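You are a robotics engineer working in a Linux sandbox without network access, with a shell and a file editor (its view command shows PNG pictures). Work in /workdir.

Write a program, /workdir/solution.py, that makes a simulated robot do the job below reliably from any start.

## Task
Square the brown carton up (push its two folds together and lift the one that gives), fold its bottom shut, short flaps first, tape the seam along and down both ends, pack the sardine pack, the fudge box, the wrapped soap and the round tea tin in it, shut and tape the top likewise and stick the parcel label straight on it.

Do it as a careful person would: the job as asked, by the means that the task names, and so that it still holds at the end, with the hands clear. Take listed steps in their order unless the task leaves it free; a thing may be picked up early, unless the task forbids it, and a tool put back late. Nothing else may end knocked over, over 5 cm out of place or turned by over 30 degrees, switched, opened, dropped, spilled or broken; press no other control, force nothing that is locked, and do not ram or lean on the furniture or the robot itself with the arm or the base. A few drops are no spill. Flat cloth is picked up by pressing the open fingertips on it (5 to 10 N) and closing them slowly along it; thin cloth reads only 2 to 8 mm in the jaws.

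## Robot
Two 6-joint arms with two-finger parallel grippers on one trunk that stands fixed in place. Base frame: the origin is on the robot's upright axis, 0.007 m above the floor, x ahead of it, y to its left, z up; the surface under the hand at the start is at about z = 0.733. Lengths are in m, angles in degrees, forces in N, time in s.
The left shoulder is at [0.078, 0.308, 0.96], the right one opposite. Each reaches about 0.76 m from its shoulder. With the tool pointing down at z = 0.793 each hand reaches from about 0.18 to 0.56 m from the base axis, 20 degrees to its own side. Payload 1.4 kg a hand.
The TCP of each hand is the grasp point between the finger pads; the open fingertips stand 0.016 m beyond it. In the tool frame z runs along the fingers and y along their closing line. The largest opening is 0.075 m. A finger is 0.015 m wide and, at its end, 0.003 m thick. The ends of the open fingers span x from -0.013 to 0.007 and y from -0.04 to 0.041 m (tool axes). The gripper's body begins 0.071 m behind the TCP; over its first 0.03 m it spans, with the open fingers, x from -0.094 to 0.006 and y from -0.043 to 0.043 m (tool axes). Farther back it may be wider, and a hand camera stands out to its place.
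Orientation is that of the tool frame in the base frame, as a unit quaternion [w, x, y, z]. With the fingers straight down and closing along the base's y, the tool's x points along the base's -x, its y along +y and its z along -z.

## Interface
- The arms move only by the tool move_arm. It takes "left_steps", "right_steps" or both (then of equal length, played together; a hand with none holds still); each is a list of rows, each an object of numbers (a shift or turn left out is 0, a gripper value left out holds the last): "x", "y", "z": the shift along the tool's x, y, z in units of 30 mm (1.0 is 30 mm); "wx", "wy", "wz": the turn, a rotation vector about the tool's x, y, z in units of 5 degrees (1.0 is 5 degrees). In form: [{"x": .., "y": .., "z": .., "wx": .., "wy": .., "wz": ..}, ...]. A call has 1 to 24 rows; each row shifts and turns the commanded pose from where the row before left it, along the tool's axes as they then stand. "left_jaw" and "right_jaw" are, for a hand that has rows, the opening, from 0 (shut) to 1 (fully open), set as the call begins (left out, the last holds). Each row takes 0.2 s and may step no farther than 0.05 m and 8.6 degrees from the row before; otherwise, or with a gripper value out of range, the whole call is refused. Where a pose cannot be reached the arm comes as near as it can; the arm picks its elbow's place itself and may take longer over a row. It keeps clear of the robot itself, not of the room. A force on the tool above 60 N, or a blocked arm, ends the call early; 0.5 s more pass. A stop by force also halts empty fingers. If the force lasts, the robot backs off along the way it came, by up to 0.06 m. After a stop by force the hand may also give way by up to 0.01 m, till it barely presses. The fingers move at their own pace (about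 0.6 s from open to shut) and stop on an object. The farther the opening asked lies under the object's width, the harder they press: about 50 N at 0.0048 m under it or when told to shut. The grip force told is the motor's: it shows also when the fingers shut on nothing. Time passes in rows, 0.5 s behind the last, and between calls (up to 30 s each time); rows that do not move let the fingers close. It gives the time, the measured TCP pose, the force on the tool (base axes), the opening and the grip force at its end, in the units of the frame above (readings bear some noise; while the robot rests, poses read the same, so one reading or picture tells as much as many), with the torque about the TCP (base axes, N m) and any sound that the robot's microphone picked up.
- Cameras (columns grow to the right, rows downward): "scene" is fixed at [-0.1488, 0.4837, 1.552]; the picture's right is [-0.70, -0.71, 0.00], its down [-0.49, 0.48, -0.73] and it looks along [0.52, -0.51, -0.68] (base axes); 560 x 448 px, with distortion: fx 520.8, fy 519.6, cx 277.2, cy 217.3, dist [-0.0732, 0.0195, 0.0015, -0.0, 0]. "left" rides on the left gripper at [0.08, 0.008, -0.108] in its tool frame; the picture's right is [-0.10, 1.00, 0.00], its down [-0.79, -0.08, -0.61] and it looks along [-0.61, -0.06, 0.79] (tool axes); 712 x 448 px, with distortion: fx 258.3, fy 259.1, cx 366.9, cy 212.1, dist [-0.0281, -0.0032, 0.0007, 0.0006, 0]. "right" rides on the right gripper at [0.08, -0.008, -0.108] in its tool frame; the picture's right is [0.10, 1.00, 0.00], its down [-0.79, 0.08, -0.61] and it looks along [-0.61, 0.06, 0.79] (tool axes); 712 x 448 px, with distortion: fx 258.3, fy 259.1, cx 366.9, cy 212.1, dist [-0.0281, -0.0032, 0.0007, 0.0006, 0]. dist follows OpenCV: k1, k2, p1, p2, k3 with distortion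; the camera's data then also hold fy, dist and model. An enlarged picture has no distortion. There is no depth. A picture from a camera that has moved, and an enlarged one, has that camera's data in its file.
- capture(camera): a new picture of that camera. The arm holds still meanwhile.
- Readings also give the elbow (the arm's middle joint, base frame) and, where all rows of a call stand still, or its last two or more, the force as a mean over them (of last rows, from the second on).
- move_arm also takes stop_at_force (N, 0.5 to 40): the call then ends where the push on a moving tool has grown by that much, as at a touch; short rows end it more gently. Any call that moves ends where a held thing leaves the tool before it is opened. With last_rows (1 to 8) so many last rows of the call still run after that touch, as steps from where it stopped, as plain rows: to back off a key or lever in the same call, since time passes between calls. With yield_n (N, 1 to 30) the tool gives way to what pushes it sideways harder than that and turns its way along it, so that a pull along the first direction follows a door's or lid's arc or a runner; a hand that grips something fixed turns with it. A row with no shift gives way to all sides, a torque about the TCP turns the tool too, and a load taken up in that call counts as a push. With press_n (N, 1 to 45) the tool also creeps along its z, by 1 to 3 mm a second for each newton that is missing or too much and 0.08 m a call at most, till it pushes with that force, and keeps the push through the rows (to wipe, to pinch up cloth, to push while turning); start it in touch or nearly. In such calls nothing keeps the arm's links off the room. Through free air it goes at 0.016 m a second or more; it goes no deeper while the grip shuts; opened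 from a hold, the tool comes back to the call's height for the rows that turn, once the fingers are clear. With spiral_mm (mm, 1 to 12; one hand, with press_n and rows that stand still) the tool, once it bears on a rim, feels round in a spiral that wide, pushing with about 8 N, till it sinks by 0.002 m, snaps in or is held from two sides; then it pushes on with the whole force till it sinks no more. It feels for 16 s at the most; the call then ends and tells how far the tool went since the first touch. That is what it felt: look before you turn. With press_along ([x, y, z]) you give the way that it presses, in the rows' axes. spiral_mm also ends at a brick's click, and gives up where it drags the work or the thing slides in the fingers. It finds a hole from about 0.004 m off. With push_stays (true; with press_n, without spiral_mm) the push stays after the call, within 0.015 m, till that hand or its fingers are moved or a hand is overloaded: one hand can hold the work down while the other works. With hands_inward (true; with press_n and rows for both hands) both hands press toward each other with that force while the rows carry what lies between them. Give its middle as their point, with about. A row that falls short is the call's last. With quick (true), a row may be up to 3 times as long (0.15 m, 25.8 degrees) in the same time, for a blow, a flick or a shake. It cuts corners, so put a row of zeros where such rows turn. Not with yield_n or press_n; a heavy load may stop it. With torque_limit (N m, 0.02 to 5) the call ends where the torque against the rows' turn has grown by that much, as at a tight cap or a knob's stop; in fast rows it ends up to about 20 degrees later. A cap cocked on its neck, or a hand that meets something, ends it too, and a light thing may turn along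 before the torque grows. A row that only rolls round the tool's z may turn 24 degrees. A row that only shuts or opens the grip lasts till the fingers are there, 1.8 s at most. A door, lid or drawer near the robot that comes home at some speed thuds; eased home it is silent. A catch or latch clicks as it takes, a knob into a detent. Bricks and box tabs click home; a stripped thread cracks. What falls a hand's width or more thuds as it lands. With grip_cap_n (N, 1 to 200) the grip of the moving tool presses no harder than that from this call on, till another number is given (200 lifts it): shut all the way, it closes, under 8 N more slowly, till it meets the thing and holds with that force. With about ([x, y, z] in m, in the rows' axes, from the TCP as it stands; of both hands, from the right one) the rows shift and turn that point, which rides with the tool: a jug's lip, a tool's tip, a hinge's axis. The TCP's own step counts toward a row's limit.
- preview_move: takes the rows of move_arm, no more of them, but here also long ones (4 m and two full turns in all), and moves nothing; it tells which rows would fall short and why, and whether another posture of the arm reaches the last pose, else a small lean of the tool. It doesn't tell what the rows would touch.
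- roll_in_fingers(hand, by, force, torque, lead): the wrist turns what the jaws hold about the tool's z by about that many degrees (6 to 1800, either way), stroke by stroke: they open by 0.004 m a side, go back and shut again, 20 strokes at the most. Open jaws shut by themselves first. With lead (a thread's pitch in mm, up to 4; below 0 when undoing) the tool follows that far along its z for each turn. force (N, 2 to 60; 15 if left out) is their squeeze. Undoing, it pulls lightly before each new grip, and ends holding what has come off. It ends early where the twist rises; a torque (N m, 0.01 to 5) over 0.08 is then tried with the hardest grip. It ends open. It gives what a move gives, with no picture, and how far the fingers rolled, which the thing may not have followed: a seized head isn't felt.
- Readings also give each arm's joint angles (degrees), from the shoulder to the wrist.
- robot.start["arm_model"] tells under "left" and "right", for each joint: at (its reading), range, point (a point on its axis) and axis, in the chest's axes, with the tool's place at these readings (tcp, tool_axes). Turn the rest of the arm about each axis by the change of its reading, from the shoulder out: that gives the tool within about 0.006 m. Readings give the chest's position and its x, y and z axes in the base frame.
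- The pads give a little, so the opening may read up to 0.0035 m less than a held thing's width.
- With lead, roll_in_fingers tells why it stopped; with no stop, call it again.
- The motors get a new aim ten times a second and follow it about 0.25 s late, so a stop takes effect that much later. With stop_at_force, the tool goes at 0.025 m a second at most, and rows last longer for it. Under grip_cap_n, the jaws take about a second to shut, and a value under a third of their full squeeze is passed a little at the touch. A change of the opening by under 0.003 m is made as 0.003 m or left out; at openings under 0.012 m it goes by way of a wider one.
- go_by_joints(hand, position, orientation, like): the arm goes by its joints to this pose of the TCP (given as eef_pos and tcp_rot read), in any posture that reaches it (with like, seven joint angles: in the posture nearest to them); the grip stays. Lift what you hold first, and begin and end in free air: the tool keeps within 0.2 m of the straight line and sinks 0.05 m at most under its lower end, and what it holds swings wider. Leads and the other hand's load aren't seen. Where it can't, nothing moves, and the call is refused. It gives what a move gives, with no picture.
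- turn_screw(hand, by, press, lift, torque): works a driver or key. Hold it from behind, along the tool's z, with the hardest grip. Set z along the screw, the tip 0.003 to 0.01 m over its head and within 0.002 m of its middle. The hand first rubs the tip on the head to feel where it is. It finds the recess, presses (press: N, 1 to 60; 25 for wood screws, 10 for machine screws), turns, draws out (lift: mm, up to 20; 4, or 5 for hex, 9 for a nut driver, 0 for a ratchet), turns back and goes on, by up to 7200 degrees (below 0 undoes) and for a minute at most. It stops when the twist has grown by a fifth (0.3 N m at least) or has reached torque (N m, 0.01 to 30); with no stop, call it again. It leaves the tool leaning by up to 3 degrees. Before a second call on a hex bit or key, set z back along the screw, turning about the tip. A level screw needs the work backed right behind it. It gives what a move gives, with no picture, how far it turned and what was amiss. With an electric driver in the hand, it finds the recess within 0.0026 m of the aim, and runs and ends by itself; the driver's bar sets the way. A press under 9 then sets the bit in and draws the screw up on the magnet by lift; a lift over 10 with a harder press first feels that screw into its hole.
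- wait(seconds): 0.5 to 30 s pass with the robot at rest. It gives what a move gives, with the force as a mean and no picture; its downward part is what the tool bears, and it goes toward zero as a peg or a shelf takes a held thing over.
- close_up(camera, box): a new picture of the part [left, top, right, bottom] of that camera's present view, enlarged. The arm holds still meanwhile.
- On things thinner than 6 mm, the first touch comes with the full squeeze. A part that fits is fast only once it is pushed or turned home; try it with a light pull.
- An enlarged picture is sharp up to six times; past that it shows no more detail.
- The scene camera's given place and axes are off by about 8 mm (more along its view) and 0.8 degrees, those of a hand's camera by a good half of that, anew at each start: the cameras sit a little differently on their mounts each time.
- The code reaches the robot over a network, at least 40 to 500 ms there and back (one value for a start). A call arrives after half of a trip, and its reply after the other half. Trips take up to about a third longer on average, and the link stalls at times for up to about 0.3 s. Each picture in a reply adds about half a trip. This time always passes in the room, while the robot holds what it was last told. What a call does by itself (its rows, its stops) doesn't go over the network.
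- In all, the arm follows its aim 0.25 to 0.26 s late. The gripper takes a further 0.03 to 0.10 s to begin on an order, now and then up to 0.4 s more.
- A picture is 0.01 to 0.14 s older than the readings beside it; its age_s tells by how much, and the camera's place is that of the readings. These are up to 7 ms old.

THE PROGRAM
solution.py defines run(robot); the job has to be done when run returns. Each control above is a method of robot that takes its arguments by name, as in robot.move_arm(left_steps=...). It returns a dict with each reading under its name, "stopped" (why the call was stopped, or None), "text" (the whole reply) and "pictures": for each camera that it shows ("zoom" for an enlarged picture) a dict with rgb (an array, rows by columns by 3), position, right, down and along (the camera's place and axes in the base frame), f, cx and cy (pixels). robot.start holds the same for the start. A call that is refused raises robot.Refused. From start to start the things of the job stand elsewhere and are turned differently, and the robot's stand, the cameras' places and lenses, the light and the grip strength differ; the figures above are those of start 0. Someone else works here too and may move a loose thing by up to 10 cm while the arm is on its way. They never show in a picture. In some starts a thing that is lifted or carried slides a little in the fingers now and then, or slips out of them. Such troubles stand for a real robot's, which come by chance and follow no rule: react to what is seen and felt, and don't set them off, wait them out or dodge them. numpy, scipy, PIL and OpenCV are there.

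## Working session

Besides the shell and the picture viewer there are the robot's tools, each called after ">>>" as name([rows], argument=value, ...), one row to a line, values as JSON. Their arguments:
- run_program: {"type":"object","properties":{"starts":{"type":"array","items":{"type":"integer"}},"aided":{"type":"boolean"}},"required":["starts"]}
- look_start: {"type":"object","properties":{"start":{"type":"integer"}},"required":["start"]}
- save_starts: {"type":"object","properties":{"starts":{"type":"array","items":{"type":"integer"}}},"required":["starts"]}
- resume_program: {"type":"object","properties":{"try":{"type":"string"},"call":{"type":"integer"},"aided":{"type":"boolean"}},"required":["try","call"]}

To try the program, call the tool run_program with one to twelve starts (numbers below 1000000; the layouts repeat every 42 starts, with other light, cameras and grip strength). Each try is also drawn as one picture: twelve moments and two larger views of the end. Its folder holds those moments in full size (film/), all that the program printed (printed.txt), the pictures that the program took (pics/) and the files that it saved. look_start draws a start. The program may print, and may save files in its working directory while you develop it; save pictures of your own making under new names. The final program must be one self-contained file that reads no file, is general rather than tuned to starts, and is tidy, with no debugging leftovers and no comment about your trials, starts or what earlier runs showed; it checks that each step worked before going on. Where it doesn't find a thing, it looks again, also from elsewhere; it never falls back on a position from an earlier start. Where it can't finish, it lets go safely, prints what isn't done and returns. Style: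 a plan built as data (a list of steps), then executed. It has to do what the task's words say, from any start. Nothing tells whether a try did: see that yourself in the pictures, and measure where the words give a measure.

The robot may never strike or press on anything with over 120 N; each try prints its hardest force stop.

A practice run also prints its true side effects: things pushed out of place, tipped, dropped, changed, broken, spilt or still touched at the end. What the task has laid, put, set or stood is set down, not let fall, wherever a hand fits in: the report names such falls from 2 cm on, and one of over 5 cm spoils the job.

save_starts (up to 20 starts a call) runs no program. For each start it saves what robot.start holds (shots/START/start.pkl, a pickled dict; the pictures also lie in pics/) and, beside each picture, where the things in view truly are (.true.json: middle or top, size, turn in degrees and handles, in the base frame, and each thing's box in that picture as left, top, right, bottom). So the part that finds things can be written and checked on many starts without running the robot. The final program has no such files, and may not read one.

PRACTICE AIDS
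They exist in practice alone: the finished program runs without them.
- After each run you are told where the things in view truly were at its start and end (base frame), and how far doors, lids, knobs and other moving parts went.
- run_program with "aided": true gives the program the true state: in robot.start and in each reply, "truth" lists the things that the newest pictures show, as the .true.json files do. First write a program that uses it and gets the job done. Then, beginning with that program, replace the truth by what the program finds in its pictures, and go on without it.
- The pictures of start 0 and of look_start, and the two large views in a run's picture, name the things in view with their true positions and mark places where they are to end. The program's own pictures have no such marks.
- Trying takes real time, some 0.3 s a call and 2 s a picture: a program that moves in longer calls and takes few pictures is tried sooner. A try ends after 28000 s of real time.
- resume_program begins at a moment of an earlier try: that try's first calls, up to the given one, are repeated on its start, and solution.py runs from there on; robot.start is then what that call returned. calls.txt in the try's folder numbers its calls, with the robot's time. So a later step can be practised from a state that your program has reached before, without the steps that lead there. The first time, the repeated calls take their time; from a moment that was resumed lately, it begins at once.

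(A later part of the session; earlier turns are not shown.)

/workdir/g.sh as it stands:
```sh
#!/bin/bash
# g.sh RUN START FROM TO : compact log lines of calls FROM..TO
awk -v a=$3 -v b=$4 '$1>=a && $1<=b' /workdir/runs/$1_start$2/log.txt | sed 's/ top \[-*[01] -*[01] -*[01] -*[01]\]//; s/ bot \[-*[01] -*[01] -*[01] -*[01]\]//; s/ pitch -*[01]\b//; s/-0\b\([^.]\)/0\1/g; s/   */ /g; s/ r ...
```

>>> resume_program(try="099_start47", call=940)

```text
start 47: the program ran to its end; ended at 1677 s after 37 calls; force stops 0; side effects: gift fudge broken; picture: runs/101_start47/film.png
truly, at the start (base frame, m): brown carton middle [0.559, -0.234, 0.747], turned -107.0 degrees; sardine pack middle [0.446, 0.19, 0.76], turned -41.0 degrees; brown carton inside top [0.516, -0.221, 0.834], turned -107.0 degrees; fudge box middle [0.443, 0.029, 0.763], turned -14.0 degrees; wrapped soap middle [0.576, 0.091, 0.76], turned 36.0 degrees; round tea tin middle [0.576, -0.055, 0.765], turned -117.0 degrees; parcel label middle [0.689, -0.034, 0.821], turned -107.0 degrees; brown carton front bottom flap middle [0.469, -0.206, 0.747], turned to 0.0 degrees (shut 90.0, open 0.0); brown carton left bottom flap middle [0.483, -0.174, 0.754], turned to 0.0 degrees (shut 90.0, open 0.0); brown carton back bottom flap middle [0.42, -0.369, 0.757], turned to 0.0 degrees (shut 90.0, open 0.0); brown carton left wall middle [0.569, -0.2, 0.754], turned to 2.0 degrees (shut 90.0, open 0.0); brown carton back wall middle [0.509, -0.396, 0.757], turned to 178.0 degrees (shut 90.0, open 0.0); brown carton left top flap middle [0.655, -0.227, 0.754], turned to 0.0 degrees (shut 90.0, open 0.0); brown carton front top flap middle [0.649, -0.261, 0.747], turned to 0.0 degrees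 (shut 90.0, open 0.0); brown carton back top flap middle [0.599, -0.424, 0.757], turned to 0.0 degrees (shut 90.0, open 0.0)
truly, at the end (base frame, m): brown carton middle [0.51, -0.157, 0.798], turned -61.0 degrees; fudge box middle [0.447, 0.067, 0.763], turned -45.0 degrees; wrapped soap middle [0.576, 0.091, 0.76], turned 36.0 degrees; round tea tin middle [0.574, -0.039, 0.765], turned -116.0 degrees; parcel label middle [0.689, -0.034, 0.821], turned -107.0 degrees; brown carton left wall middle [0.377, -0.095, 0.798], turned to 87.8 degrees (shut 90.0, open 0.0); brown carton left top flap middle [0.377, -0.095, 0.888], turned to 0.4 degrees (shut 90.0, open 0.0); brown carton front bottom flap middle [0.472, -0.178, 0.747], turned to 90.1 degrees (shut 90.0, open 0.0); brown carton front top flap middle [0.509, -0.158, 0.892], turned to 1.3 degrees (shut 90.0, open 0.0); brown carton back bottom flap middle [0.399, -0.225, 0.747], turned to 90.2 degrees (shut 90.0, open 0.0); label feeder middle [0.714, -0.042, 0.783], turned -107.0 degrees; brown carton back wall middle [0.361, -0.246, 0.798], turned to 92.2 degrees (shut 90.0, open 0.0); brown carton right bottom flap middle [0.472, -0.271, 0.751], turned to 89.9 degrees (shut 90.0, open 0.0); brown carton back top flap middle [0.361, -0.246, 0.892], turned to 0.2 degrees (shut 90.0, open 0.0); brown carton right wall middle [0.494, -0.308, 0.798], turned to 87.8 degrees (shut 90.0, open 0.0); brown carton right top flap middle [0.494, -0.308, 0.888], turned to -0.1 degrees (shut 90.0, open 0.0)
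truly, parts that move: brown carton front bottom flap turns from 90 (shut) to 0 (open) degrees: 0 at the start, 0 to 90.1 on the way, 90.1 at the end; brown carton left bottom flap turns from 90 (shut) to 0 (open) degrees: 0 at the start, 0 to 89.9 on the way, 89.9 at the end; brown carton back bottom flap turns from 90 (shut) to 0 (open) degrees: 0 at the start, 0 to 90.2 on the way, 90.2 at the end; brown carton left wall turns from 90 (shut) to 0 (open) degrees: 2 at the start, 2 to 87.8 on the way, 87.8 at the end; brown carton back wall turns from 90 (shut) to 0 (open) degrees: 178 at the start, 92.2 to 178 on the way, 92.2 at the end; brown carton left top flap turns from 90 (shut) to 0 (open) degrees: 0 at the start, 0 to 0.4 on the way, 0.4 at the end; brown carton front top flap turns from 90 (shut) to 0 (open) degrees: 0 at the start, 0 to 1.3 on the way, 1.3 at the end; brown carton back top flap turns from 90 (shut) to 0 (open) degrees: 0 at the start, 0 to 0.2 on the way, 0.2 at the end
start 1630.8 68.9 0.1 [0. 0. 3.] [425.  93. 780.] []
shut 2 1633.5 47.5 3.1 [-2. -2.  3.] [425.  93. 776.] []
    1634.5 47.5 3.0 [-2. -3.  2.] [425.  93. 776.] []
    1635.5 47.5 3.1 [-2. -3.  3.] [425.  93. 776.] []
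    1636.5 47.5 3.4 [-2. -3.  2.] [425.  93. 776.] []
    1637.5 47.5 3.5 [-2. -4.  3.] [425.  93. 777.] []
    1638.4 47.7 3.6 [-2. -3.  3.] [425.  93. 777.] []
open 1640.4 68.6 0.1 [-2. -2.  4.] [427.  94. 777.] []
shut 3 1642.7 47.9 2.2 [-0.  1.  2.] [425.  93. 776.] []
    1643.7 47.9 2.1 [0. 1. 2.] [425.  93. 777.] []
    1644.6 47.9 2.3 [-0. -0.  3.] [425.  93. 776.] []
    1645.5 47.9 1.6 [-0.  0.  2.] [425.  93. 776.] []
    1646.5 47.9 2.6 [ 0. -0.  2.] [425.  93. 776.] []
    1647.4 47.9 2.2 [-0. -1.  2.] [425.  93. 776.] []
open 1649.1 68.9 0.1 [-4. -4.  3.] [428.  95. 777.] []
shut 4 1651.3 46.1 14.7 [-4. -7.  2.] [425.  92. 776.] []
    1652.8 40.7 9.4 [4. 6. 6.] [425.  92. 779.] ['heard: crack']
    1653.7 40.9 5.6 [3. 4. 4.] [426.  92. 778.] []
    1654.6 40.9 6.4 [3. 3. 4.] [426.  92. 778.] []
    1655.5 40.9 5.9 [1. 4. 4.] [426.  92. 778.] []
    1656.5 40.9 6.1 [3. 3. 5.] [426.  92. 778.] []
open 1658.2 68.8 0.2 [-3. -5.  4.] [425.  92. 776.] []
shut 5 1660.8 42.7 4.3 [0. 0. 2.] [425.  92. 775.] []
    1661.7 42.7 3.7 [0. 0. 3.] [425.  92. 775.] []
    1662.7 42.7 3.5 [1. 0. 4.] [425.  92. 775.] []
    1663.6 42.7 4.2 [0. 1. 4.] [425.  92. 775.] []
    1664.5 42.7 3.7 [0. 1. 2.] [425.  92. 775.] []
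    1665.5 42.7 4.0 [ 0. -0.  3.] [425.  92. 775.] []
open 1667.4 68.6 0.1 [-1. -2.  3.] [431.  98. 778.] []
shut 6 1670.2 42.8 4.0 [-3. -3.  3.] [428.  94. 777.] []
    1671.1 42.8 4.1 [-2. -4.  4.] [428.  94. 777.] []
    1672.0 42.8 4.3 [-4. -5.  3.] [428.  94. 777.] []
    1672.9 42.8 4.4 [-3. -5.  4.] [428.  94. 777.] []
    1673.9 42.8 3.9 [-2. -5.  3.] [428.  94. 777.] []
    1674.8 42.8 4.4 [-4. -4.  3.] [428.  94. 777.] []
open 1676.5 68.8 0.0 [1. 1. 4.] [428.  94. 777.] []
```

View /workdir/v/a.png

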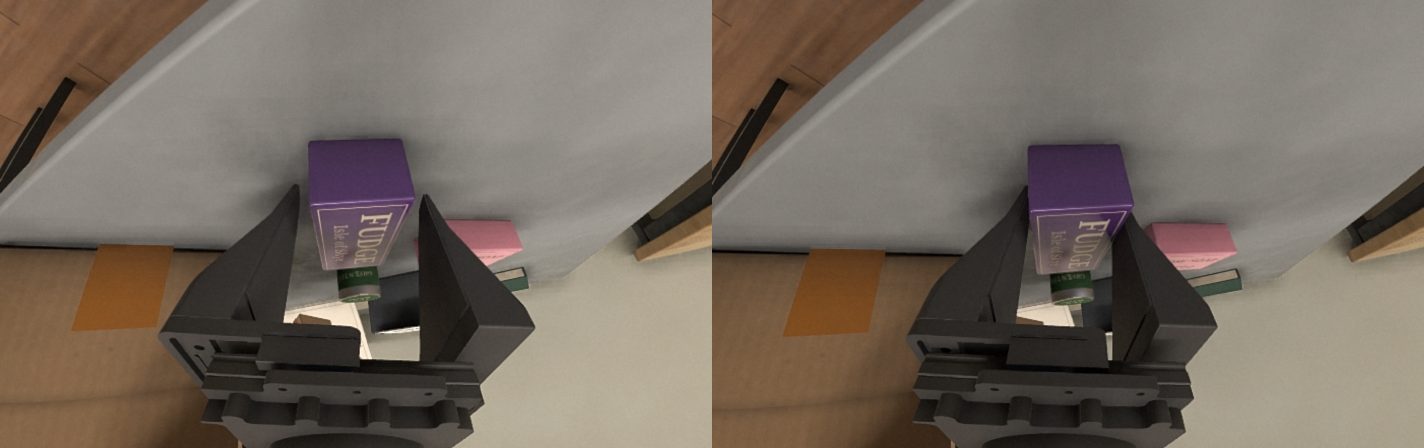

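```bash
cd /workdir; cat p/packer.py; grep -h -A1 "gripped" runs/09[0-9]_start*/log.txt | grep -v "^--" | paste - - | grep -v "tape gun" | awk '{d=$5-$6; if (d>=2 || ($9=="lifted" && $5-$10>=2) || $9!="lifted") print}' | cut -c1-150
```

```text
from taper import *

# ---------------------------------------------------------------- packing

# How high the floor inside the carton lies. Where the goods go, in their order: how far towards an end, and how far away from the robot.
FLOOR, BERTHS = 0.0075, ((0.057, 0.044), (0.057, 0.046), (0.052, -0.016), (0.022, -0.016))

# The tint that the card gives to the light in there.
LIGHT_INSIDE = np.float32([0.08, 0.13])


class Packer(Taper):
    """Lays the goods side by side in the carton."""

    def watch_packed(self, free=SIDES):
        """Look at the carton. What is packed has gone with it."""
        carton = self.watch(free=free)
        self.things.update({name: thing._replace(pose=carton.pose @ thing.pose) for name, thing in self.packed.items()})
        return carton

    def look_inside(self, name):
        """Look down into the carton: note where the packed goods lie by now, and the named one if it shows there."""
        floor = ground(self.carton.pose, self.table + FLOOR)
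        poses = viewpoints("right", floor[:3, 3], (0.36, 0.4), (80, 88))
        self.go("right", self.choose("right", [Stage(poses, OPEN, self.solids(), other=self.joints("left"))], stay=0.3).poses[0], OPEN)
        views, area = self.look(["right"]), np.repeat(floor[:2, 3], 2) + [-0.12, 0.12, -0.12, 0.12]
        views[0].tones[..., :2] -= LIGHT_INSIDE
        for good in {*self.packed, name}:
            ways = [way._replace(form=self.things[good].form) for way in stances(good, self.table + FLOOR)]
            seen = search(good, views, ways, area, shape("carton", self.carton), lift=0.003, form=[0.02])
            peek("seen", self, good, views, seen)  #D
            if seen.score > SEEN and (np.abs(apply(inv(floor), seen.thing.pose[:3, 3])[:2]) < [LENGTH / 2, WIDTH / 2]).all():
                self.note_packed(good, seen.thing)

    def note_packed(self, name, thing):
        self.things[name], self.packed[name] = thing, thing._replace(pose=inv(self.carton.pose) @ thing.pose)

    def packing(self, name, half):
        """The errand of laying a good with these half sizes at the next berth, or else where there is room, or else on another good."""
        along, across = BERTHS[len(self.packed)]
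        floor = ground(self.carton.pose, self.table + FLOOR) @ turn(Z, 180 * (self.carton.pose[0, 1] < 0))
        others = moved(inv(floor), [shape(other, self.things[other])[0] for other in self.packed])
        spots = grid(np.linspace(-0.063, 0.063, 19), (-0.023, -0.017, -0.011, 0.01, 0.028, 0.039, 0.045), [0])
        spots = np.vstack([spots] + [other.pose[:3, 3] * [1, 1, 2] for other in others])
        costs = np.minimum(((np.abs(spots[:, 0]) - along) / 0.016) ** 2 + ((spots[:, 1] - across) / 0.007) ** 2, 2.5) + 2 * (spots[:, 2] > 0)
        rim = corners([Solid(pose(0.01 * Z), half * [1, 1, 0], None, GOODS[name][2])])
        reach = spots[:, None] + np.vstack([rim, rim * [0.5, 1, 1] * (half[0] > 0.03), rim * [1, 0, 1], grid([0], (-1, 0, 1), [1]) * [0, half[1] + 0.004, 0.01]])
        for other in others:
            costs += (spots[:, 2] == 0) * 4 * np.maximum(0, 1 - distance(reach, other).min(1) / 0.007) ** 2
        lean = 8 + 270 * spots[:, 1]
        goals = floor @ pose(spots + np.outer(half[2] + half[1] * np.radians(lean), Z), rot(X, lean))[costs < costs.min() + 2]
        fence = [Solid(plate.pose @ pose(0.03 * Y), plate.half + 0.03 * Y) for hinge, plate in carton_plates(self.carton).items() if "bottom" not in hinge]
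        fence += [other._replace(half=other.half - 0.011) for other in moved(floor, others)]
        return Errand(name, *grips_on(half), np.r_[goals, goals @ turn(Z, 180)], np.tile(costs[costs < costs.min() + 2] - costs.min(), 2), HEIGHT + FLAP + 0.025, fence)

    def bring_near(self, name):
        """Set a good where the right hand can take it. If other goods fill that part of the table, one of them is moved first."""
        thing = self.things[name]
        offers = [(costs[0] + 6 * (other != name), spots[0], other) for other in GOODS if other not in self.packed
                  for spots, costs in [self.free_spots(name, thing, (), 5, other)]]
        spot, other = cheapest(offers)[1:]
        log("   offers", [(o[2], o[0]) for o in offers])  #D
        if other != name:
            self.shift_aside(other, [Solid(spot, level_frames(name, thing)[1])])
        self.shift_aside(name, handy=5)

    def pack(self, attempt, name):
        """Lay a good in the carton. One that is out of the right hand's reach is first brought nearer."""
        self.watch_packed()
        if attempt:
            self.look_inside(name)
        if name in self.packed:
            return self.forget_packed()
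        self.review()
        if attempt:
            self.things[name] = self.hunt(name)
        errand = self.packing(name, level_frames(name, self.things[name])[1])
        cost = self.pick_plan("right", errand)[0]
        log("   pack", name, cost)  #D
        if cost > FAIR:
            self.bring_near(name)
        self.take(errand, ["right"])
        half = level_frames(name, self.load["right"].thing._replace(pose=self.load["right"].grip @ self.load["right"].thing.pose))[1]
        for _ in range(3):
            carton, choice = self.carton, self.put_plan("right", self.packing(name, half))
            self.make_way(choice)
            self.come_to([choice], [None])
            self.check_held("right")
            if gap(self.watch_packed(free=()).pose, carton.pose)[0] < 0.01:
                break
        self.put("right", self.packing(name, half))
        self.note_packed(name, self.things[name])
        self.look_inside(name)
        self.forget_packed()

    def forget_packed(self):
        self.things = {name: thing for name, thing in self.things.items() if name not in self.packed}
88    gripped tea tin 50 47 12.7	89    lifted 50 12.8
740    gripped sardine pack 58 55 13.6	741    lifted 55 10
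871    gripped wrapped soap 50 49 11.6	872   call move_arm stopped in row 6 (right hand): the held thing left the tool; the commanded pose is now the 
798    gripped sardine pack 48 51 8.7	799   call move_arm stopped in row 6 (left hand): the held thing left the tool; the commanded pose is now the me
87    gripped wrapped soap 51 49 11.7	88    lifted 51 11.3
115    gripped tea tin 53 50 15.2	116    lifted 53 15.2
835    gripped wrapped soap 53 50 12.1	836    lifted 53 12.9
885    gripped tea tin 53 50 8.9	886    lifted 53 8.8
927    gripped tea tin 48 46 11	928    lifted 48 11
654    gripped sardine pack 58 55 14	655    lifted 58 14
88    gripped tea tin 50 47 12.9	89    lifted 50 12.6
792    gripped tea tin 50 47 13.4	793    lifted 50 12.3
843    gripped tea tin 49 45 16.5	844    lifted 49 15.9
915    gripped fudge box 50 46 6.5	916    lifted 50 6.6
1010    gripped tea tin 48 46 14.2	1011    lifted 48 13.7
869    gripped tea tin 48 46 13.5	870    lifted 48 14.1
897    gripped tea tin 48 46 17.2	898    lifted 48 16.4
603    gripped sardine pack 58 55 14.7	604    lifted 58 13.7
802    gripped tea tin 52 49 14.6	803    lifted 52 15.2
831    gripped tea tin 52 49 15.3	832    lifted 52 14.9
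86    gripped tea tin 50 47 12.6	87    lifted 50 12.8
782    gripped tea tin 50 47 12.9	783    lifted 50 13.2
127    gripped sardine pack 55 54 15.3	128   call move_arm stopped in row 6 (left hand): the held thing left the tool; the commanded pose is now the m
835    gripped sardine pack 58 56 15.6	836    lifted 58 15.7
918    gripped fudge box 50 48 4.2	919    lifted 50 4.8
1126    gripped tea tin 50 47 15.2	1127    lifted 50 15.8
61    gripped tea tin 46 44 10.1	62    lifted 46 9.5
92    gripped tea tin 52 48 16.3	93    lifted 52 15.8
722    gripped sardine pack 59 57 9.5	723    lifted 59 9.9
929    gripped tea tin 52 49 16	930    lifted 52 17
740    gripped wrapped soap 49 49 14.5	741   call move_arm stopped in row 7 (right hand): the held thing left the tool; the commanded pose is now the 
81    gripped tea tin 53 49 12.6	82    lifted 53 12.4
675    gripped sardine pack 59 57 13	676    lifted 59 12.5
857    gripped tea tin 54 49 12.5	858    lifted 54 12.8
58    gripped wrapped soap 52 49 8.8	59    lifted 52 9.4
89    gripped tea tin 53 48 13.6	90    lifted 53 14
710    gripped sardine pack 60 58 12.5	711    lifted 60 12
910    gripped tea tin 52 48 15	911    lifted 52 14.7
88    gripped tea tin 50 47 12.6	89    lifted 50 12.7
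795    gripped tea tin 50 47 13.3	796    lifted 50 13.3
128    gripped sardine pack 55 54 14.6	129   call move_arm stopped in row 6 (left hand): the held thing left the tool; the commanded pose is now the m
773    gripped sardine pack 58 55 13.9	774    lifted 55 9.6
943    gripped tea tin 46 46 16.8	944   call move_arm stopped in row 6 (right hand): the held thing left the tool; the commanded pose is now the measu
659    gripped sardine pack 58 56 14.8	660    lifted 58 15.6
812    gripped wrapped soap 49 47 8.1	813    lifted 49 8
905    gripped tea tin 50 48 16.2	906    lifted 50 16.2
58    gripped tea tin 46 44 14	59    lifted 46 14.1
888    gripped tea tin 46 44 10.3	889    lifted 46 9.8
703    gripped sardine pack 56 54 11.8	704    lifted 56 11.2
828    gripped tea tin 49 47 7.9	829    lifted 49 8.2
125    gripped tea tin 50 47 16.8	126    lifted 50 16.1
839    gripped tea tin 46 44 11.5	840    lifted 46 11.3
84    gripped wrapped soap 51 49 14	85    lifted 51 13.6
58    gripped fudge box 51 49 7.2	59    lifted 51 6.7
59    gripped wrapped soap 53 49 10.5	60    lifted 53 10.5
643    gripped sardine pack 55 53 8.6	644    lifted 55 8.5
693    gripped fudge box 47 44 6.8	694    lifted 47 7.3
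723    gripped fudge box 47 45 7.7	724    lifted 47 8
901    gripped fudge box 47 45 5.2	902   call move_arm stopped in row 5 (right hand): the held thing left the tool; the commanded pose is now the meas
942    gripped fudge box 44 45 5.7	943    lifted 41 7.4
1040    gripped tea tin 50 45 10.7	1041    lifted 50 11.3
664    gripped sardine pack 52 50 11.4	665    lifted 52 11.3
840    gripped tea tin 48 46 10	841    lifted 48 8.8
88    gripped wrapped soap 53 49 12.9	89    lifted 53 12.3
115    gripped tea tin 53 50 16.3	116    lifted 53 16.3
998    gripped tea tin 53 50 9.4	999    lifted 53 9.8
150    gripped fudge box 48 46 7.6	151    lifted 48 8
1012    gripped wrapped soap 48 46 12.7	1013    lifted 48 12.1
618    gripped sardine pack 57 55 11.1	619    lifted 57 11
818    gripped tea tin 52 49 11.2	819    lifted 52 12.1
846    gripped tea tin 52 49 14	847    lifted 52 14
779    gripped wrapped soap 50 48 11.6	780    lifted 50 11.7
853    gripped tea tin 49 47 11.9	854    lifted 49 12.1
725    gripped fudge box 49 47 4.2	726    lifted 47 4.2
776    gripped wrapped soap 50 48 14.7	777    lifted 50 14.5
804    gripped wrapped soap 50 48 12	805    lifted 50 11.6
88    gripped tea tin 52 48 8.9	89    lifted 52 8.3
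745    gripped sardine pack 59 57 10.9	746    lifted 59 11.6
948    gripped tea tin 52 49 17	949    lifted 52 17.3
118    gripped tea tin 53 49 7.2	119    lifted 53 8.4
193    gripped sardine pack 56 54 11.2	194    lifted 56 11.3
971    gripped tea tin 48 46 13.7	972    lifted 48 13.2
```

```bash
cd /workdir; cat p/planner.py p/job.py
```

```text
from rig import *

# ---------------------------------------------------------------- planning moves

# One moment of a move: a pose for each candidate, the jaws' opening, the solids to keep off,
# those that the fingertips may touch, balls that cover what is held, and the other arm's joints.
Stage = namedtuple("Stage", "poses opening solids touched held other", defaults=((), np.zeros((0, 4)), None))
Choice = namedtuple("Choice", "cost side poses index")

# A hand's tips, the corners of its body and its camera.
HAND_ENDS = np.vstack([[*TIP, 0], hand_parts(0)[2], hand_parts(0)[4][-1]])


def tool_turns():
    """An even spread of tool orientations, from level to straight down."""
    n = np.arange(160) + 0.5
    z = 0.05 - 1.05 * n / len(n)
    ways = np.c_[np.sqrt(1 - z * z) * np.cos(2.39996 * n), np.sqrt(1 - z * z) * np.sin(2.39996 * n), z]
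    return (axes(ways, X)[:, None] @ rot(Z, np.arange(0, 360, 20))).reshape(-1, 3, 3)


ANY_TURN = tool_turns()


def tip_at(point, R):
    """Tool poses that put the fingertips at the point."""
    return pose(point - R @ TIP, R)


def balls_round(solids, frame):
    """Balls that roughly cover solids, in the given frame."""
    balls = []
    for solid in moved(inv(frame), solids):
        r = max(min(solid.half), 0.008)
        inside = np.maximum(np.array(solid.half) - r, 0) * (1 if solid.sides == 4 else 0.8)
        centres = grid(*[np.linspace(-h, h, int(2 * h / (r + 0.025)) + 2) if h > 0.005 else [0] for h in inside])
        balls.append(np.c_[apply(solid.pose, centres), np.full(len(centres), r)])
    return np.concatenate(balls)


def viewpoints(side, target, distances, elevations):
    """Tool poses whose camera sees the target just beyond the fingertips."""
    far, around, down, roll = grid(distances, range(0, 360, 15), elevations, range(0, 360, 20)).T
    looking = rot(Z, around) @ rot(Y, down + 90)
    return pose(target - far[:, None] * looking[:, :, 2], looking @ rot(Z, roll) @ rot(X, -18)) @ inv(MOUNT[side])


def stacked(stages):
    return np.array(np.broadcast_arrays(*[np.reshape(stage.poses, (-1, 4, 4)) for stage in stages]))


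def cheapest(choices):
    return min(choices, key=lambda choice: choice[0])


class Planner(Rig):
    """Knows where the things are, and finds postures and ways that keep off them."""

    def __init__(self, robot):
        super().__init__(robot)
        self.table, self.things = 0.74, {}

    def solids(self, *but):
        return [solid for name, thing in self.things.items() if name not in but for solid in shape(name, thing)]

    def cramp(self, side, Q, stage, room=None):
        """How much each ball of the arm lacks of its clearance at each joint vector: 0 for nothing, 1 at a touch.

        The robot keeps clear of itself by its readings, so there has to be room by those, too."""
        hand = np.vstack(hand_parts(stage.opening) + [stage.held])
        (centres, radii), as_read = self.arms[side].balls(Q, hand), AS_READ[side].balls(Q - self.arms[side].offsets, hand)[0]
        behind = np.ones(len(radii))
        behind[:len(hand)] = np.r_[TIP[2] - hand[:len(hand) - len(stage.held), 2], np.full(len(stage.held), 0.009)]
        want = np.clip(0.3 * behind, 0.004, 0.022) if room is None else np.full(len(radii), room)
        firm = (behind > 0.01) | (room is not None)
        lack = np.maximum(1 - (centres[..., 2] - radii - self.table - 1.5 * (room or 0)) / want, 0) * firm
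        lack = np.maximum(lack, 1.2 - (off_trunk(as_read, radii) - 0.4 * (room or 0) - self.wariness) / 0.024)
        flat = centres.reshape(-1, len(radii), 3)
        middles = flat.mean(0)
        sweep = np.linalg.norm(flat - middles, axis=2).max(0) + radii + want
        for solids, counted in ((stage.solids, True), (stage.touched, firm)):
            for solid in solids:
                near = np.flatnonzero((distance(middles, solid) < sweep) & counted)
                if len(near):
                    lack[..., near] = np.maximum(lack[..., near], 1 - (distance(centres[..., near, :], solid) - radii[near]) / want[near])
        big = np.flatnonzero((radii > 0.0075) | (behind < 0.005))
        own = big[big < len(hand)]
        upper = carry(self.arms[side].frames(Q)[1], np.outer([0, 0.06, 0.12, 0.18], [0, 0, 1, 0]))
        for others, size in ((upper, 0.045), (SHOULDER[side] + POLE, 0.062)):
            apart = np.linalg.norm(centres[..., own, None, :] - others[..., None, :, :], axis=-1).min(-1) - radii[own] - size
            lack[..., own] = np.maximum(lack[..., own], 1.5 - (apart - self.wariness) / 0.03)
        if stage.other is not None:
            other = OTHER[side]
            theirs = np.vstack(hand_parts(self.opening(other)) + [self.load[other].balls])
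            for mine, arm, q in ((centres, self.arms[other], stage.other), (as_read, AS_READ[other], stage.other - self.arms[other].offsets)):
                others, sizes = arm.balls(q, theirs)
                mine, others = mine[..., big, :], np.vstack([others, SHOULDER[other] + POLE])
                reach, sizes = (r + 0.008 * (r > 0.033) for r in (radii[big], np.r_[sizes, [0.056] * len(POLE)]))
                apart = np.sqrt(np.maximum((mine ** 2).sum(-1)[..., None] + (others ** 2).sum(-1) - 2 * mine @ others.T, 0))
                lack[..., big] = np.maximum(lack[..., big], 1 - ((apart - sizes).min(-1) - reach - self.wariness) / (0.03 + min(room or 0, 0.03)))
        return lack

    def rate(self, side, stages, prefer=0.0, stay=0.01, slack=np.inf):
        """What each candidate costs in reach and clearance; those that cannot come within slack of the best get no cost."""
        Q, margin = self.arms[side].inverse(stacked(stages))
        margin = np.minimum(margin, 84 - np.degrees(np.abs(Q[..., 4]))).min(0)
        cost = prefer + 2 * np.maximum(0, 1 - margin / 20) ** 2 + (12 - margin) * (margin < 2) + stay * ((Q[0] - self.aim[side]) ** 2).sum(-1)
        cost = cost + 10 * (np.abs(np.diff(Q, axis=0)) > 2.2).any((0, 2))
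        order, total = np.argsort(cost), np.full(len(cost), np.inf)
        for first in range(0, min(len(order), 1500), 150):
            batch = order[first:first + 150]
            if first and cost[batch[0]] > min(total.min() + slack, cost.min() + 10):
                break
            lack = np.array([self.cramp(side, q[batch], stage).max(-1) for q, stage in zip(Q, stages)])
            total[batch] = cost[batch] + 4 * lack.max(0) ** 2
            if total[batch].min() == total.min():  #D
                n = total[batch].argmin()  #D
                self.why = (side, round(total.min(), 2), "margin", round(margin[batch[n]]), "lack", lack[:, n].round(1), "q", np.degrees(Q[0, batch[n]]).round())  #D
        return total

    def choose(self, side, stages, prefer=0.0, stay=0.01):
        """The candidate that is best within reach and clear of things at all stages."""
        total = self.rate(side, stages, prefer, stay, -0.2)
        WHYS[total.min()] = self.why  #D
        return Choice(total.min(), side, stacked(stages)[:, total.argmin()], total.argmin())

    def route(self, side, goal, stage):
        """Joint vectors, a row apart, along a smooth way to the goal that keeps off everything."""
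        start, chance = self.aim[side], np.random.default_rng(int(10 * self.reply["time"]))

        def ways(bows, count):
            u = (0.5 - 0.5 * np.cos(np.linspace(0, math.pi, count)))[:, None]
            return start + u * (goal - start) + np.hstack([9 * u * (1 - u) ** 3, 16 * (u - u * u) ** 2, 9 * u ** 3 * (1 - u)]) @ bows

        ends = self.cramp(side, np.array([start, goal]), stage, 0.03)
        ends = np.maximum(ends, np.minimum(0.3, ends.max(1, keepdims=True)))
        places = self.arms[side].forward(np.array([start, goal]))[:, :3, 3]

        def costs(bows):
            Q = ways(bows, 26)[:, 1:-1]
            away = np.linalg.norm(self.arms[side].forward(Q)[..., None, :3, 3] - places, axis=-1)
            lack = np.maximum(self.cramp(side, Q, stage, 0.03) - (ends * np.clip(1.1 - away[..., None] / 0.15, 0, 1)).max(-2), 0).max(-1)
            low = np.minimum(np.maximum(self.arms[side].limits()[0] + 0.1, [-3, -1.3, -1.2, -3, -1.3, -3]), np.minimum(start, goal))
            high = np.maximum(np.minimum(self.arms[side].limits()[1] - 0.1, [3, 3, 3, 3, 1.3, 3]), np.maximum(start, goal))
            beyond = np.maximum(0, np.maximum(low - Q, Q - high)).sum((1, 2))
            beyond += 10 * np.maximum(0, min(0.06, outreach(start), outreach(goal)) - outreach(Q)).sum(1)
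            length = np.linalg.norm(np.diff(Q, axis=1) * [1, 1, 1, 0.5, 0.5, 0.3], axis=2).sum(1)
            return 5 * (lack ** 2).sum(1) + 20 * beyond, length, lack.max(1)

        raised = np.array([[0, -0.3, 0, 0.3, 0, 0], [0, 0, -0.3, 0.3, 0, 0], [0, -0.3, -0.1, 0, 0, 0], [0, -0.3, 0.15, 0, 0, 0]])
        bows = np.concatenate([np.zeros((1, 3, 6))] + [raised[:, None] * np.array(shares)[:, None] * size for size in (0.4, 1, 1.8)
                                                       for shares in ((1, 0, 0), (0, 0, 1), (0.8, 0, 0.8))])
        for width in (0.3, 0.2, 0.4, 0.15, 0.3, 0.1, 0.15, 0.07, 0.05, 0.03):
            harm, length, worst = costs(bows)
            order = np.argsort(harm + length)
            best = bows[order[0]]
            if harm[order[0]] < 0.1:
                break
            noise = chance.normal(size=(50, 3, 6)) * width * chance.uniform(0.1, 1, (50, 3, 1))
            bows = np.concatenate([bows[order[:5]], bows[order[np.arange(50) % 5]] * chance.uniform(0.8, 1.1, (50, 1, 1)) + noise])
        if harm[order[0]] > 0.3:  #D
            log("   route", side, "harm", harm[order[0]], "worst", worst[order[0]], "ends", ends, "length", length[order[0]])  #D
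        if worst[order[0]] > 0.9:
            raise Failed(f"the {side} arm has no free way")
        Q = ways(best, 100)
        far, turned = gap(self.arms[side].forward(Q[:-1]), self.arms[side].forward(Q[1:]))
        rows = np.r_[0, np.cumsum(np.max([far / 0.04, turned / 7, np.abs(np.diff(Q, axis=0)).max(1) / 0.17], 0))]
        at = np.linspace(0, rows[-1], int(rows[-1]) + 2)[1:]
        return np.transpose([np.interp(np.r_[at[:-1], rows[-1] - min(0.3, 0.3 * rows[-1]), rows[-1]], rows, column) for column in Q.T])

    def go(self, side, goal, opening=None, but=()):
        """Take a hand through free air to a pose."""
        widest = max(self.opening(side), opening or 0)
        stage = Stage(goal, widest, self.solids(*but), (), self.load[side].balls, self.joints(OTHER[side]))
        self.bias[side] = np.zeros(6)
        self.play({side: self.route(side, self.arms[side].inverse(goal)[0], stage)}, jaws=None if opening is None else {side: opening})
        if not self.load[side].weight:
            self.learn_friction(side)

    def drawn_back(self, side, start, up):
        """A pose this much higher that the hand can go straight to."""
        steps = np.c_[grid((-0.06, -0.03, 0, 0.03, 0.06), (-0.06, -0.03, 0, 0.03, 0.06)), np.full(25, up)]
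        stages = [Stage(pose(share * steps) @ start, self.opening(side), (), self.solids(), self.load[side].balls, self.joints(OTHER[side]))
                  for share in (0.3, 0.6, 1)]
        return self.choose(side, stages, 5 * np.hypot(*steps[:, :2].T)).poses[-1]

    def nearness(self, side, Q, points):
        """How near the arm comes to the points, at one joint vector or many."""
        return KDTree(points).query(self.arms[side].balls(Q, HAND_ENDS)[0])[0].min(-1)

    def lookout(self, side, target, far=0.42, aside=0.3, keep_off=None):
        """Take a hand out of the other's way, and away from any points given, to where its camera sees the target."""
        poses = viewpoints(side, target, far * np.array([0.7, 0.85, 1, 1.15, 1.3]), (35, 45, 55, 65, 75))
        eyes = (poses @ MOUNT[side])[:, :3, 3] - target
        prefer = (30 * (np.linalg.norm(eyes, axis=1) - far) ** 2 + 4 * (unit(eyes)[:, 2] - 0.75) ** 2
                  + 60 * np.maximum(0, aside - SIGN[side] * (poses[:, 1, 3] - target[1])) ** 2
                  + 200 * np.maximum(0, self.table + 0.24 - poses[:, 2, 3]) ** 2 + 200 * np.maximum(0, 0.15 - poses[:, 0, 3]) ** 2)
        Q, margin = self.arms[side].inverse(poses)
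        fair = margin > min(0, margin.max() - 5)
        poses, prefer = poses[fair], prefer[fair]
        parts = self.arms[side].balls(Q[fair], hand_parts(0)[3])[0] - target
        prefer += np.maximum(0, 1 - np.linalg.norm(np.cross(parts, unit(self.scene["position"] - target)), axis=2) / 0.2).mean(1) * 3
        if keep_off is not None:
            prefer += (np.maximum(0, 0.2 - self.nearness(side, Q[fair], keep_off)) / 0.04) ** 2
        stage = Stage(poses, OPEN, self.solids(), (), self.load[side].balls, self.joints(OTHER[side]))
        self.go(side, self.choose(side, [stage], prefer, 0.03).poses[0])
from labeller import *

# ---------------------------------------------------------------- the plan

# A step also counts as failed if things lie so oddly that a reckoning has no answer.
MISHAPS = Failed, ArithmeticError, LookupError, TypeError, ValueError


class Job(Labeller):
    """Carries out the steps, and gets over mishaps."""

    def carefully(self, action, *arguments):
        """Do something that may fail without ending the job."""
        try:
            action(*arguments)
        except MISHAPS as failure:
            print(f"  And {failure}.")
            log("  AND" if isinstance(failure, Failed) else "CRASH", failure)  #D

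    def set_down(self):
        """If the hands carry the carton, lower it onto the table."""
        carriers = [side for side in SIDES if self.load[side].weight and not self.load[side].name]
        if carriers:
            landed = resting(self.carton, self.table)
            down, self.things["carton"] = landed.pose @ inv(self.carton.pose), landed
            self.load.update({side: Load() for side in carriers})
            self.move({side: down @ self.hand(side) for side in carriers}, 0.04, push=self.push)

    def draw_back(self, side):
        """Let go of all but what the hand is meant to carry, and raise it a little."""
        load = self.load[side] = self.load[side]._replace(point=TIP)
        if load.name in SQUEEZE and self.opening(side) < 0.012:
            fallen = stances(load.name, self.table)[0]._replace(form=load.thing.form)
            self.things[load.name] = fallen._replace(pose=ground(self.hand(side) @ load.thing.pose, 0) @ fallen.pose)
            self.load[side] = Load()
        self.ease(side)
        if not load.name and 0.001 < self.opening(side) < 0.07:
            self.grip(side, max(0.04, self.opening(side) + 0.015))
        self.move({side: self.drawn_back(side, self.hand(side), 0.05)}, 0.08)

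    def recover(self):
        """After a mishap: free both hands, take them away, and see how the carton stands."""
        self.carefully(self.wait, 2)
        self.carefully(self.set_down)
        for side in sorted(SIDES, key=lambda side: not self.load[side].name):
            self.carefully(self.draw_back, side)
        if self.home:
            for side in SIDES + SIDES[:1]:
                self.carefully(self.step_back, side)
            self.carefully(self.find_carton)

    def put_away(self, side):
        """Set down what the hand still holds."""
        load = self.load[side]
        if load.name == "tape gun":
            self.return_gun(0)
        elif load.name == "label":
            self.lay_label(0)
        elif load.name:
            self.check_held(side)
            load = self.load[side]
            good = load.thing._replace(pose=ground(self.hand(side), self.table) @ load.grip @ load.thing.pose)
            self.put(side, self.setting_down(load.name, good))
        self.step_back(side)

    def carry_out(self, plan):
        """Gives the steps that could not be done."""
        n, failures = 0, [0] * len(plan)
        n = peek("start") or 0  #D
        while n < len(plan) and max(failures) < TRIES:
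            step = plan[n]
            try:
                self.review()
                for side in SIDES:
                    if self.load[side].name in GOODS:
                        self.put_away(side)
                step.action(self, failures[n], *step.arguments)
                self.wariness *= not failures[n]
                n += 1
                if peek("checkpoint", self, n, step.action.__name__): return []  #D
            except MISHAPS as failure:
                print(f"Could not {step.what}: {failure}.")
                if peek("failed", self, n, step.action.__name__, failure): return []  #D
                failures[n] += 1
                self.recover()
                n -= step.back * (failures[n] < TRIES)
        for side in SIDES if self.home else ():
            self.carefully(self.put_away, side)
        return plan[n:]


# A step is passed over if its result holds already. When it fails, the work goes on so many steps further back.
Step = namedtuple("Step", "what action arguments back", defaults=((), 0))
TRIES = 6

PLAN = [
    Step("find the things", Job.calibrate),
    Step("lay the flat carton handy", Job.lay_handy),
    Step("open the carton and stand it up", Job.open_up, back=1),
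    Step("square the carton", Job.square, back=1),
    Step("crease the short bottom flaps", Job.crease_short, ["bottom"]),
    Step("fold the short bottom flaps", Job.fold_short, ["bottom"], back=1),
    Step("fold the long bottom flaps", Job.fold_long, ["bottom"], back=1),
    Step("set the carton handy for taping", Job.set_for_taping, ["bottom"], back=1),
    Step("tape the bottom", Job.tape, ["bottom"], back=1),
    Step("put the tape gun back", Job.return_gun),
    Step("turn the carton over", Job.turn_over),
    *[Step(f"pack the {name}", Job.pack, [name]) for name in GOODS],
    Step("set the carton handy for folding", Job.set_handy),
    Step("crease the short top flaps", Job.crease_short, ["top"], back=1),
    Step("fold the short top flaps", Job.fold_short, ["top"], back=2),
    Step("fold the long top flaps", Job.fold_long, ["top"], back=3),
    Step("set the carton handy for taping", Job.set_for_taping, ["top"], back=1),
    Step("tape the top", Job.tape, ["top"], back=1),
    Step("put the tape gun back", Job.return_gun),
    Step("take the label", Job.take_label),
    Step("lay the label on the carton", Job.lay_label, back=1),
    Step("press the label down", Job.press_label),
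]


def run(robot):
    left = Job(robot).carry_out(PLAN)
    print("Not done: " + "; ".join(step.what for step in left) + "." if left else "The parcel is packed, taped and labelled.")
```

```bash
cd /workdir; grep -H "FAILED" runs/0[89]*_start*/log.txt | grep -i "held thing left\|slipped" | cut -c1-260; W=220 ./g.sh 099 61 505 600
```

```text
runs/081_start3/log.txt:857 FAILED fold_long stopped in row 20 (left hand): the held thing left the tool; the commanded pose is now the measured one
runs/084_start3/log.txt:790 FAILED pack the wrapped soap slipped out of the jaws (pack:71 take:121 check_held:77)
runs/084_start6/log.txt:415 FAILED set_handy the carton slipped from between the hands (set_handy:73 shift:62 clamp_through:47)
runs/084_start6/log.txt:1091 FAILED set_handy the carton slipped from between the hands (set_handy:73 shift:62 clamp_through:47)
runs/086_start1/log.txt:197 FAILED open_up stopped in row 3 (right hand): the held thing left the tool; the commanded pose is now the measured one (open_up:295 raise_walls:230 push_folds:170 move:172 play:150)
runs/086_start1/log.txt:278 FAILED open_up stopped in row 3 (right hand): the held thing left the tool; the commanded pose is now the measured one (open_up:295 raise_walls:230 push_folds:170 move:172 play:150)
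runs/086_start7/log.txt:365 FAILED open_up stopped in row 1 (right hand): the held thing left the tool; the commanded pose is now the measured one (open_up:295 raise_walls:230 push_folds:170 move:172 play:150)
runs/086_start7/log.txt:403 FAILED open_up stopped in row 3 (right hand): the held thing left the tool; the commanded pose is now the measured one (open_up:295 raise_walls:230 push_folds:170 move:172 play:150)
runs/086_start8/log.txt:212 FAILED open_up stopped in row 1 (right hand): the held thing left the tool; the commanded pose is now the measured one (open_up:295 raise_walls:230 push_folds:170 move:172 play:150)
runs/086_start8/log.txt:250 FAILED open_up stopped in row 3 (right hand): the held thing left the tool; the commanded pose is now the measured one (open_up:295 raise_walls:230 push_folds:170 move:172 play:150)
runs/090_start10/log.txt:872 FAILED pack stopped in row 6 (right hand): the held thing left the tool; the commanded pose is now the measured one (pack:71 take:119 move:180 play:158)
runs/090_start10/log.txt:895 FAILED pack the wrapped soap slipped out of the jaws (pack:77 check_held:77)
runs/090_start5/log.txt:799 FAILED pack stopped in row 6 (left hand): the held thing left the tool; the commanded pose is now the measured one (pack:69 shift_aside:164 take:119 move:180 play:158)
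runs/092_start10/log.txt:681 FAILED tape stopped in row 5 (right hand): the held thing left the tool; the commanded pose is now the measured one (tape:134 come_to:177 go:171 play:158)
runs/092_start3/log.txt:64 FAILED lay_handy stopped in row 11 (left hand): the held thing left the tool; the commanded pose is now the measured one (lay_handy:153 make_room:180 shift_aside:171 put:134 come_to:177 go:171 play:158)
runs/095_start10/log.txt:128 FAILED lay_handy stopped in row 6 (left hand): the held thing left the tool; the commanded pose is now the measured one (lay_handy:176 make_room:180 shift_aside:170 take:121 move:180 play:158)
runs/095_start10/log.txt:731 FAILED tape stopped in row 5 (right hand): the held thing left the tool; the commanded pose is now the measured one (tape:149 come_to:182 go:172 play:158)
runs/095_start14/log.txt:428 FAILED tape stopped in row 6 (right hand): the held thing left the tool; the commanded pose is now the measured one (tape:149 come_to:182 go:172 play:158)
runs/095_start14/log.txt:1145 FAILED tape stopped in row 7 (right hand): the held thing left the tool; the commanded pose is now the measured one (tape:145 take_gun:53 take:121 move:180 play:158)
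runs/095_start17/log.txt:741 FAILED pack stopped in row 7 (right hand): the held thing left the tool; the commanded pose is now the measured one (pack:83 take:121 move:180 play:158)
runs/095_start4/log.txt:1138 FAILED tape stopped in row 6 (right hand): the held thing left the tool; the commanded pose is now the measured one (tape:145 take_gun:53 take:121 move:180 play:158)
runs/096_start10/log.txt:129 FAILED lay_handy stopped in row 6 (left hand): the held thing left the tool; the commanded pose is now the measured one (lay_handy:176 make_room:180 shift_aside:170 take:121 move:181 play:158)
runs/096_start10/log.txt:944 FAILED pack stopped in row 6 (right hand): the held thing left the tool; the commanded pose is now the measured one (pack:83 take:121 move:181 play:158)
runs/099_start47/log.txt:902 FAILED pack stopped in row 5 (right hand): the held thing left the tool; the commanded pose is now the measured one (pack:82 take:121 move:182 play:159)
runs/099_start58/log.txt:1199 FAILED tape stopped in row 7 (right hand): the held thing left the tool; the commanded pose is now the measured one (tape:150 take_gun:58 take:121 move:182 play:159)
runs/099_start61/log.txt:527 FAILED tape stopped in row 8 (right hand): the held thing left the tool; the commanded pose is now the measured one (tape:154 come_to:182 go:176 play:159)
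505 down 0 [3 -2 1] [0 0 -1]
508 pick tape gun ((r 0.1))
514 seen tape gun 0.68/0.68 152 [536 -499 27] 30 ERR [-1 1 0] -0.2 []
518 gripped tape gun 22 22 55.4
519 lifted 22 54.7
522 held tape gun 0.532 176 [-2 -2 1] [0 -1 0] (ERR [1 1 1] roller [1 0 -1])
525 see 0.86/0.86 410 [410 -200 133] yaw 129 c 90 bot [87 52 87 52] ERR [1 0 0] -0.8
525 tape ((r 0) (l 0.4) (left 2.76 margin 5 lack [0 0 0.5 0.4 0.4 0 0 0 0 0 0] q [-35 52 -54 82 -38 -107]))
527 HEARD (thud)
527 call move_arm stopped in row 8 (right hand): the held thing left the tool; the commanded pose is now the measured one ()
527 FAILED tape stopped in row 8 (right hand): the held thing left the tool; the commanded pose is now the measured one (tape:154 come_to:182 go:176 play:159)
530 at failure TRUE [307 -83 134] yaw 110 c 90 top [2 0 0 0] bot [88 52 88 52]
542 see 0.77/0.77 575 [308 -83 135] yaw 109 c 90 top [2 1 2 1] bot [86 53 88 51] ERR [0 0 1] -0.8
545 seen tape gun 0.56/0.56 403 [571 -229 25] 137 ERR [-6 0 -1] -0.1 []
548 see 0.76/0.76 575 [308 -83 135] yaw 109 c 90 top [2 1 2 2] bot [87 53 87 51] ERR [0 0 1] -0.8
548 shift 50.1 89.4 1.29 ((l 0) (r 0.7)) [372 -225] 125 0
556 see 0.77/0.77 374 [308 -83 134] yaw 110 c 90 top [2 1 1 2] bot [87 52 87 51] ERR [1 0 0] -0.6
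561 ([308 -83 135] (([-1 1 0] [3 -10 0]) ([4 -3 2] [-5 8 2]))) TRUE [308 -83 134] yaw 110 c 90 top [2 0 1 0] bot [88 52 88 52]
563 ([308 -83 147] (([-1 1 -2] [3 -10 0]) ([3 -3 2] [-5 8 2]))) TRUE [308 -83 146] yaw 110 c 90 top [2 0 1 0] bot [88 52 88 52]
566 ([372 -225 147] (([-8 -5 2] [5 -9 -1]) ([5 -4 2] [-6 8 1]))) TRUE [374 -222 143] yaw 125 roll -179 c 90 top [2 0 1 0] bot [88 52 88 52]
569 ([372 -225 135] (([-2 1 -2] [6 -8 -1]) ([3 -3 2] [-6 8 1]))) TRUE [373 -223 134] yaw 126 c 90 top [2 0 1 0] bot [88 52 88 52]
577 see 0.80/0.80 527 [373 -224 134] yaw 126 c 90 top [2 1 2 1] bot [87 53 87 51] ERR [0 -1 1] -0.7
577 STEP 8 set_for_taping | sim 957 wall 1074 cpu 169
580 pick tape gun ((right 57.8 margin -16 lack [0.7 2.3] q [-6 78 -76 79 2 -134]))
580 FAILED tape the right hand lacks reach or room (tape:150 take_gun:58 take:104 come_to:180)
583 at failure TRUE [373 -223 134] yaw 127 c 90 top [2 0 1 0] bot [88 52 88 52]
594 see 0.81/0.81 528 [372 -224 135] yaw 126 c 90 top [2 1 2 1] bot [87 52 87 52] ERR [0 -1 1] -0.8
600 see 0.81/0.81 528 [372 -224 134] yaw 126 c 90 top [2 1 2 1] bot [87 52 87 51] ERR [0 -1 0] -0.7
600 shift 0.758 0 0.758
600 STEP 8 set_for_taping | sim 974 wall 1114 cpu 181
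```

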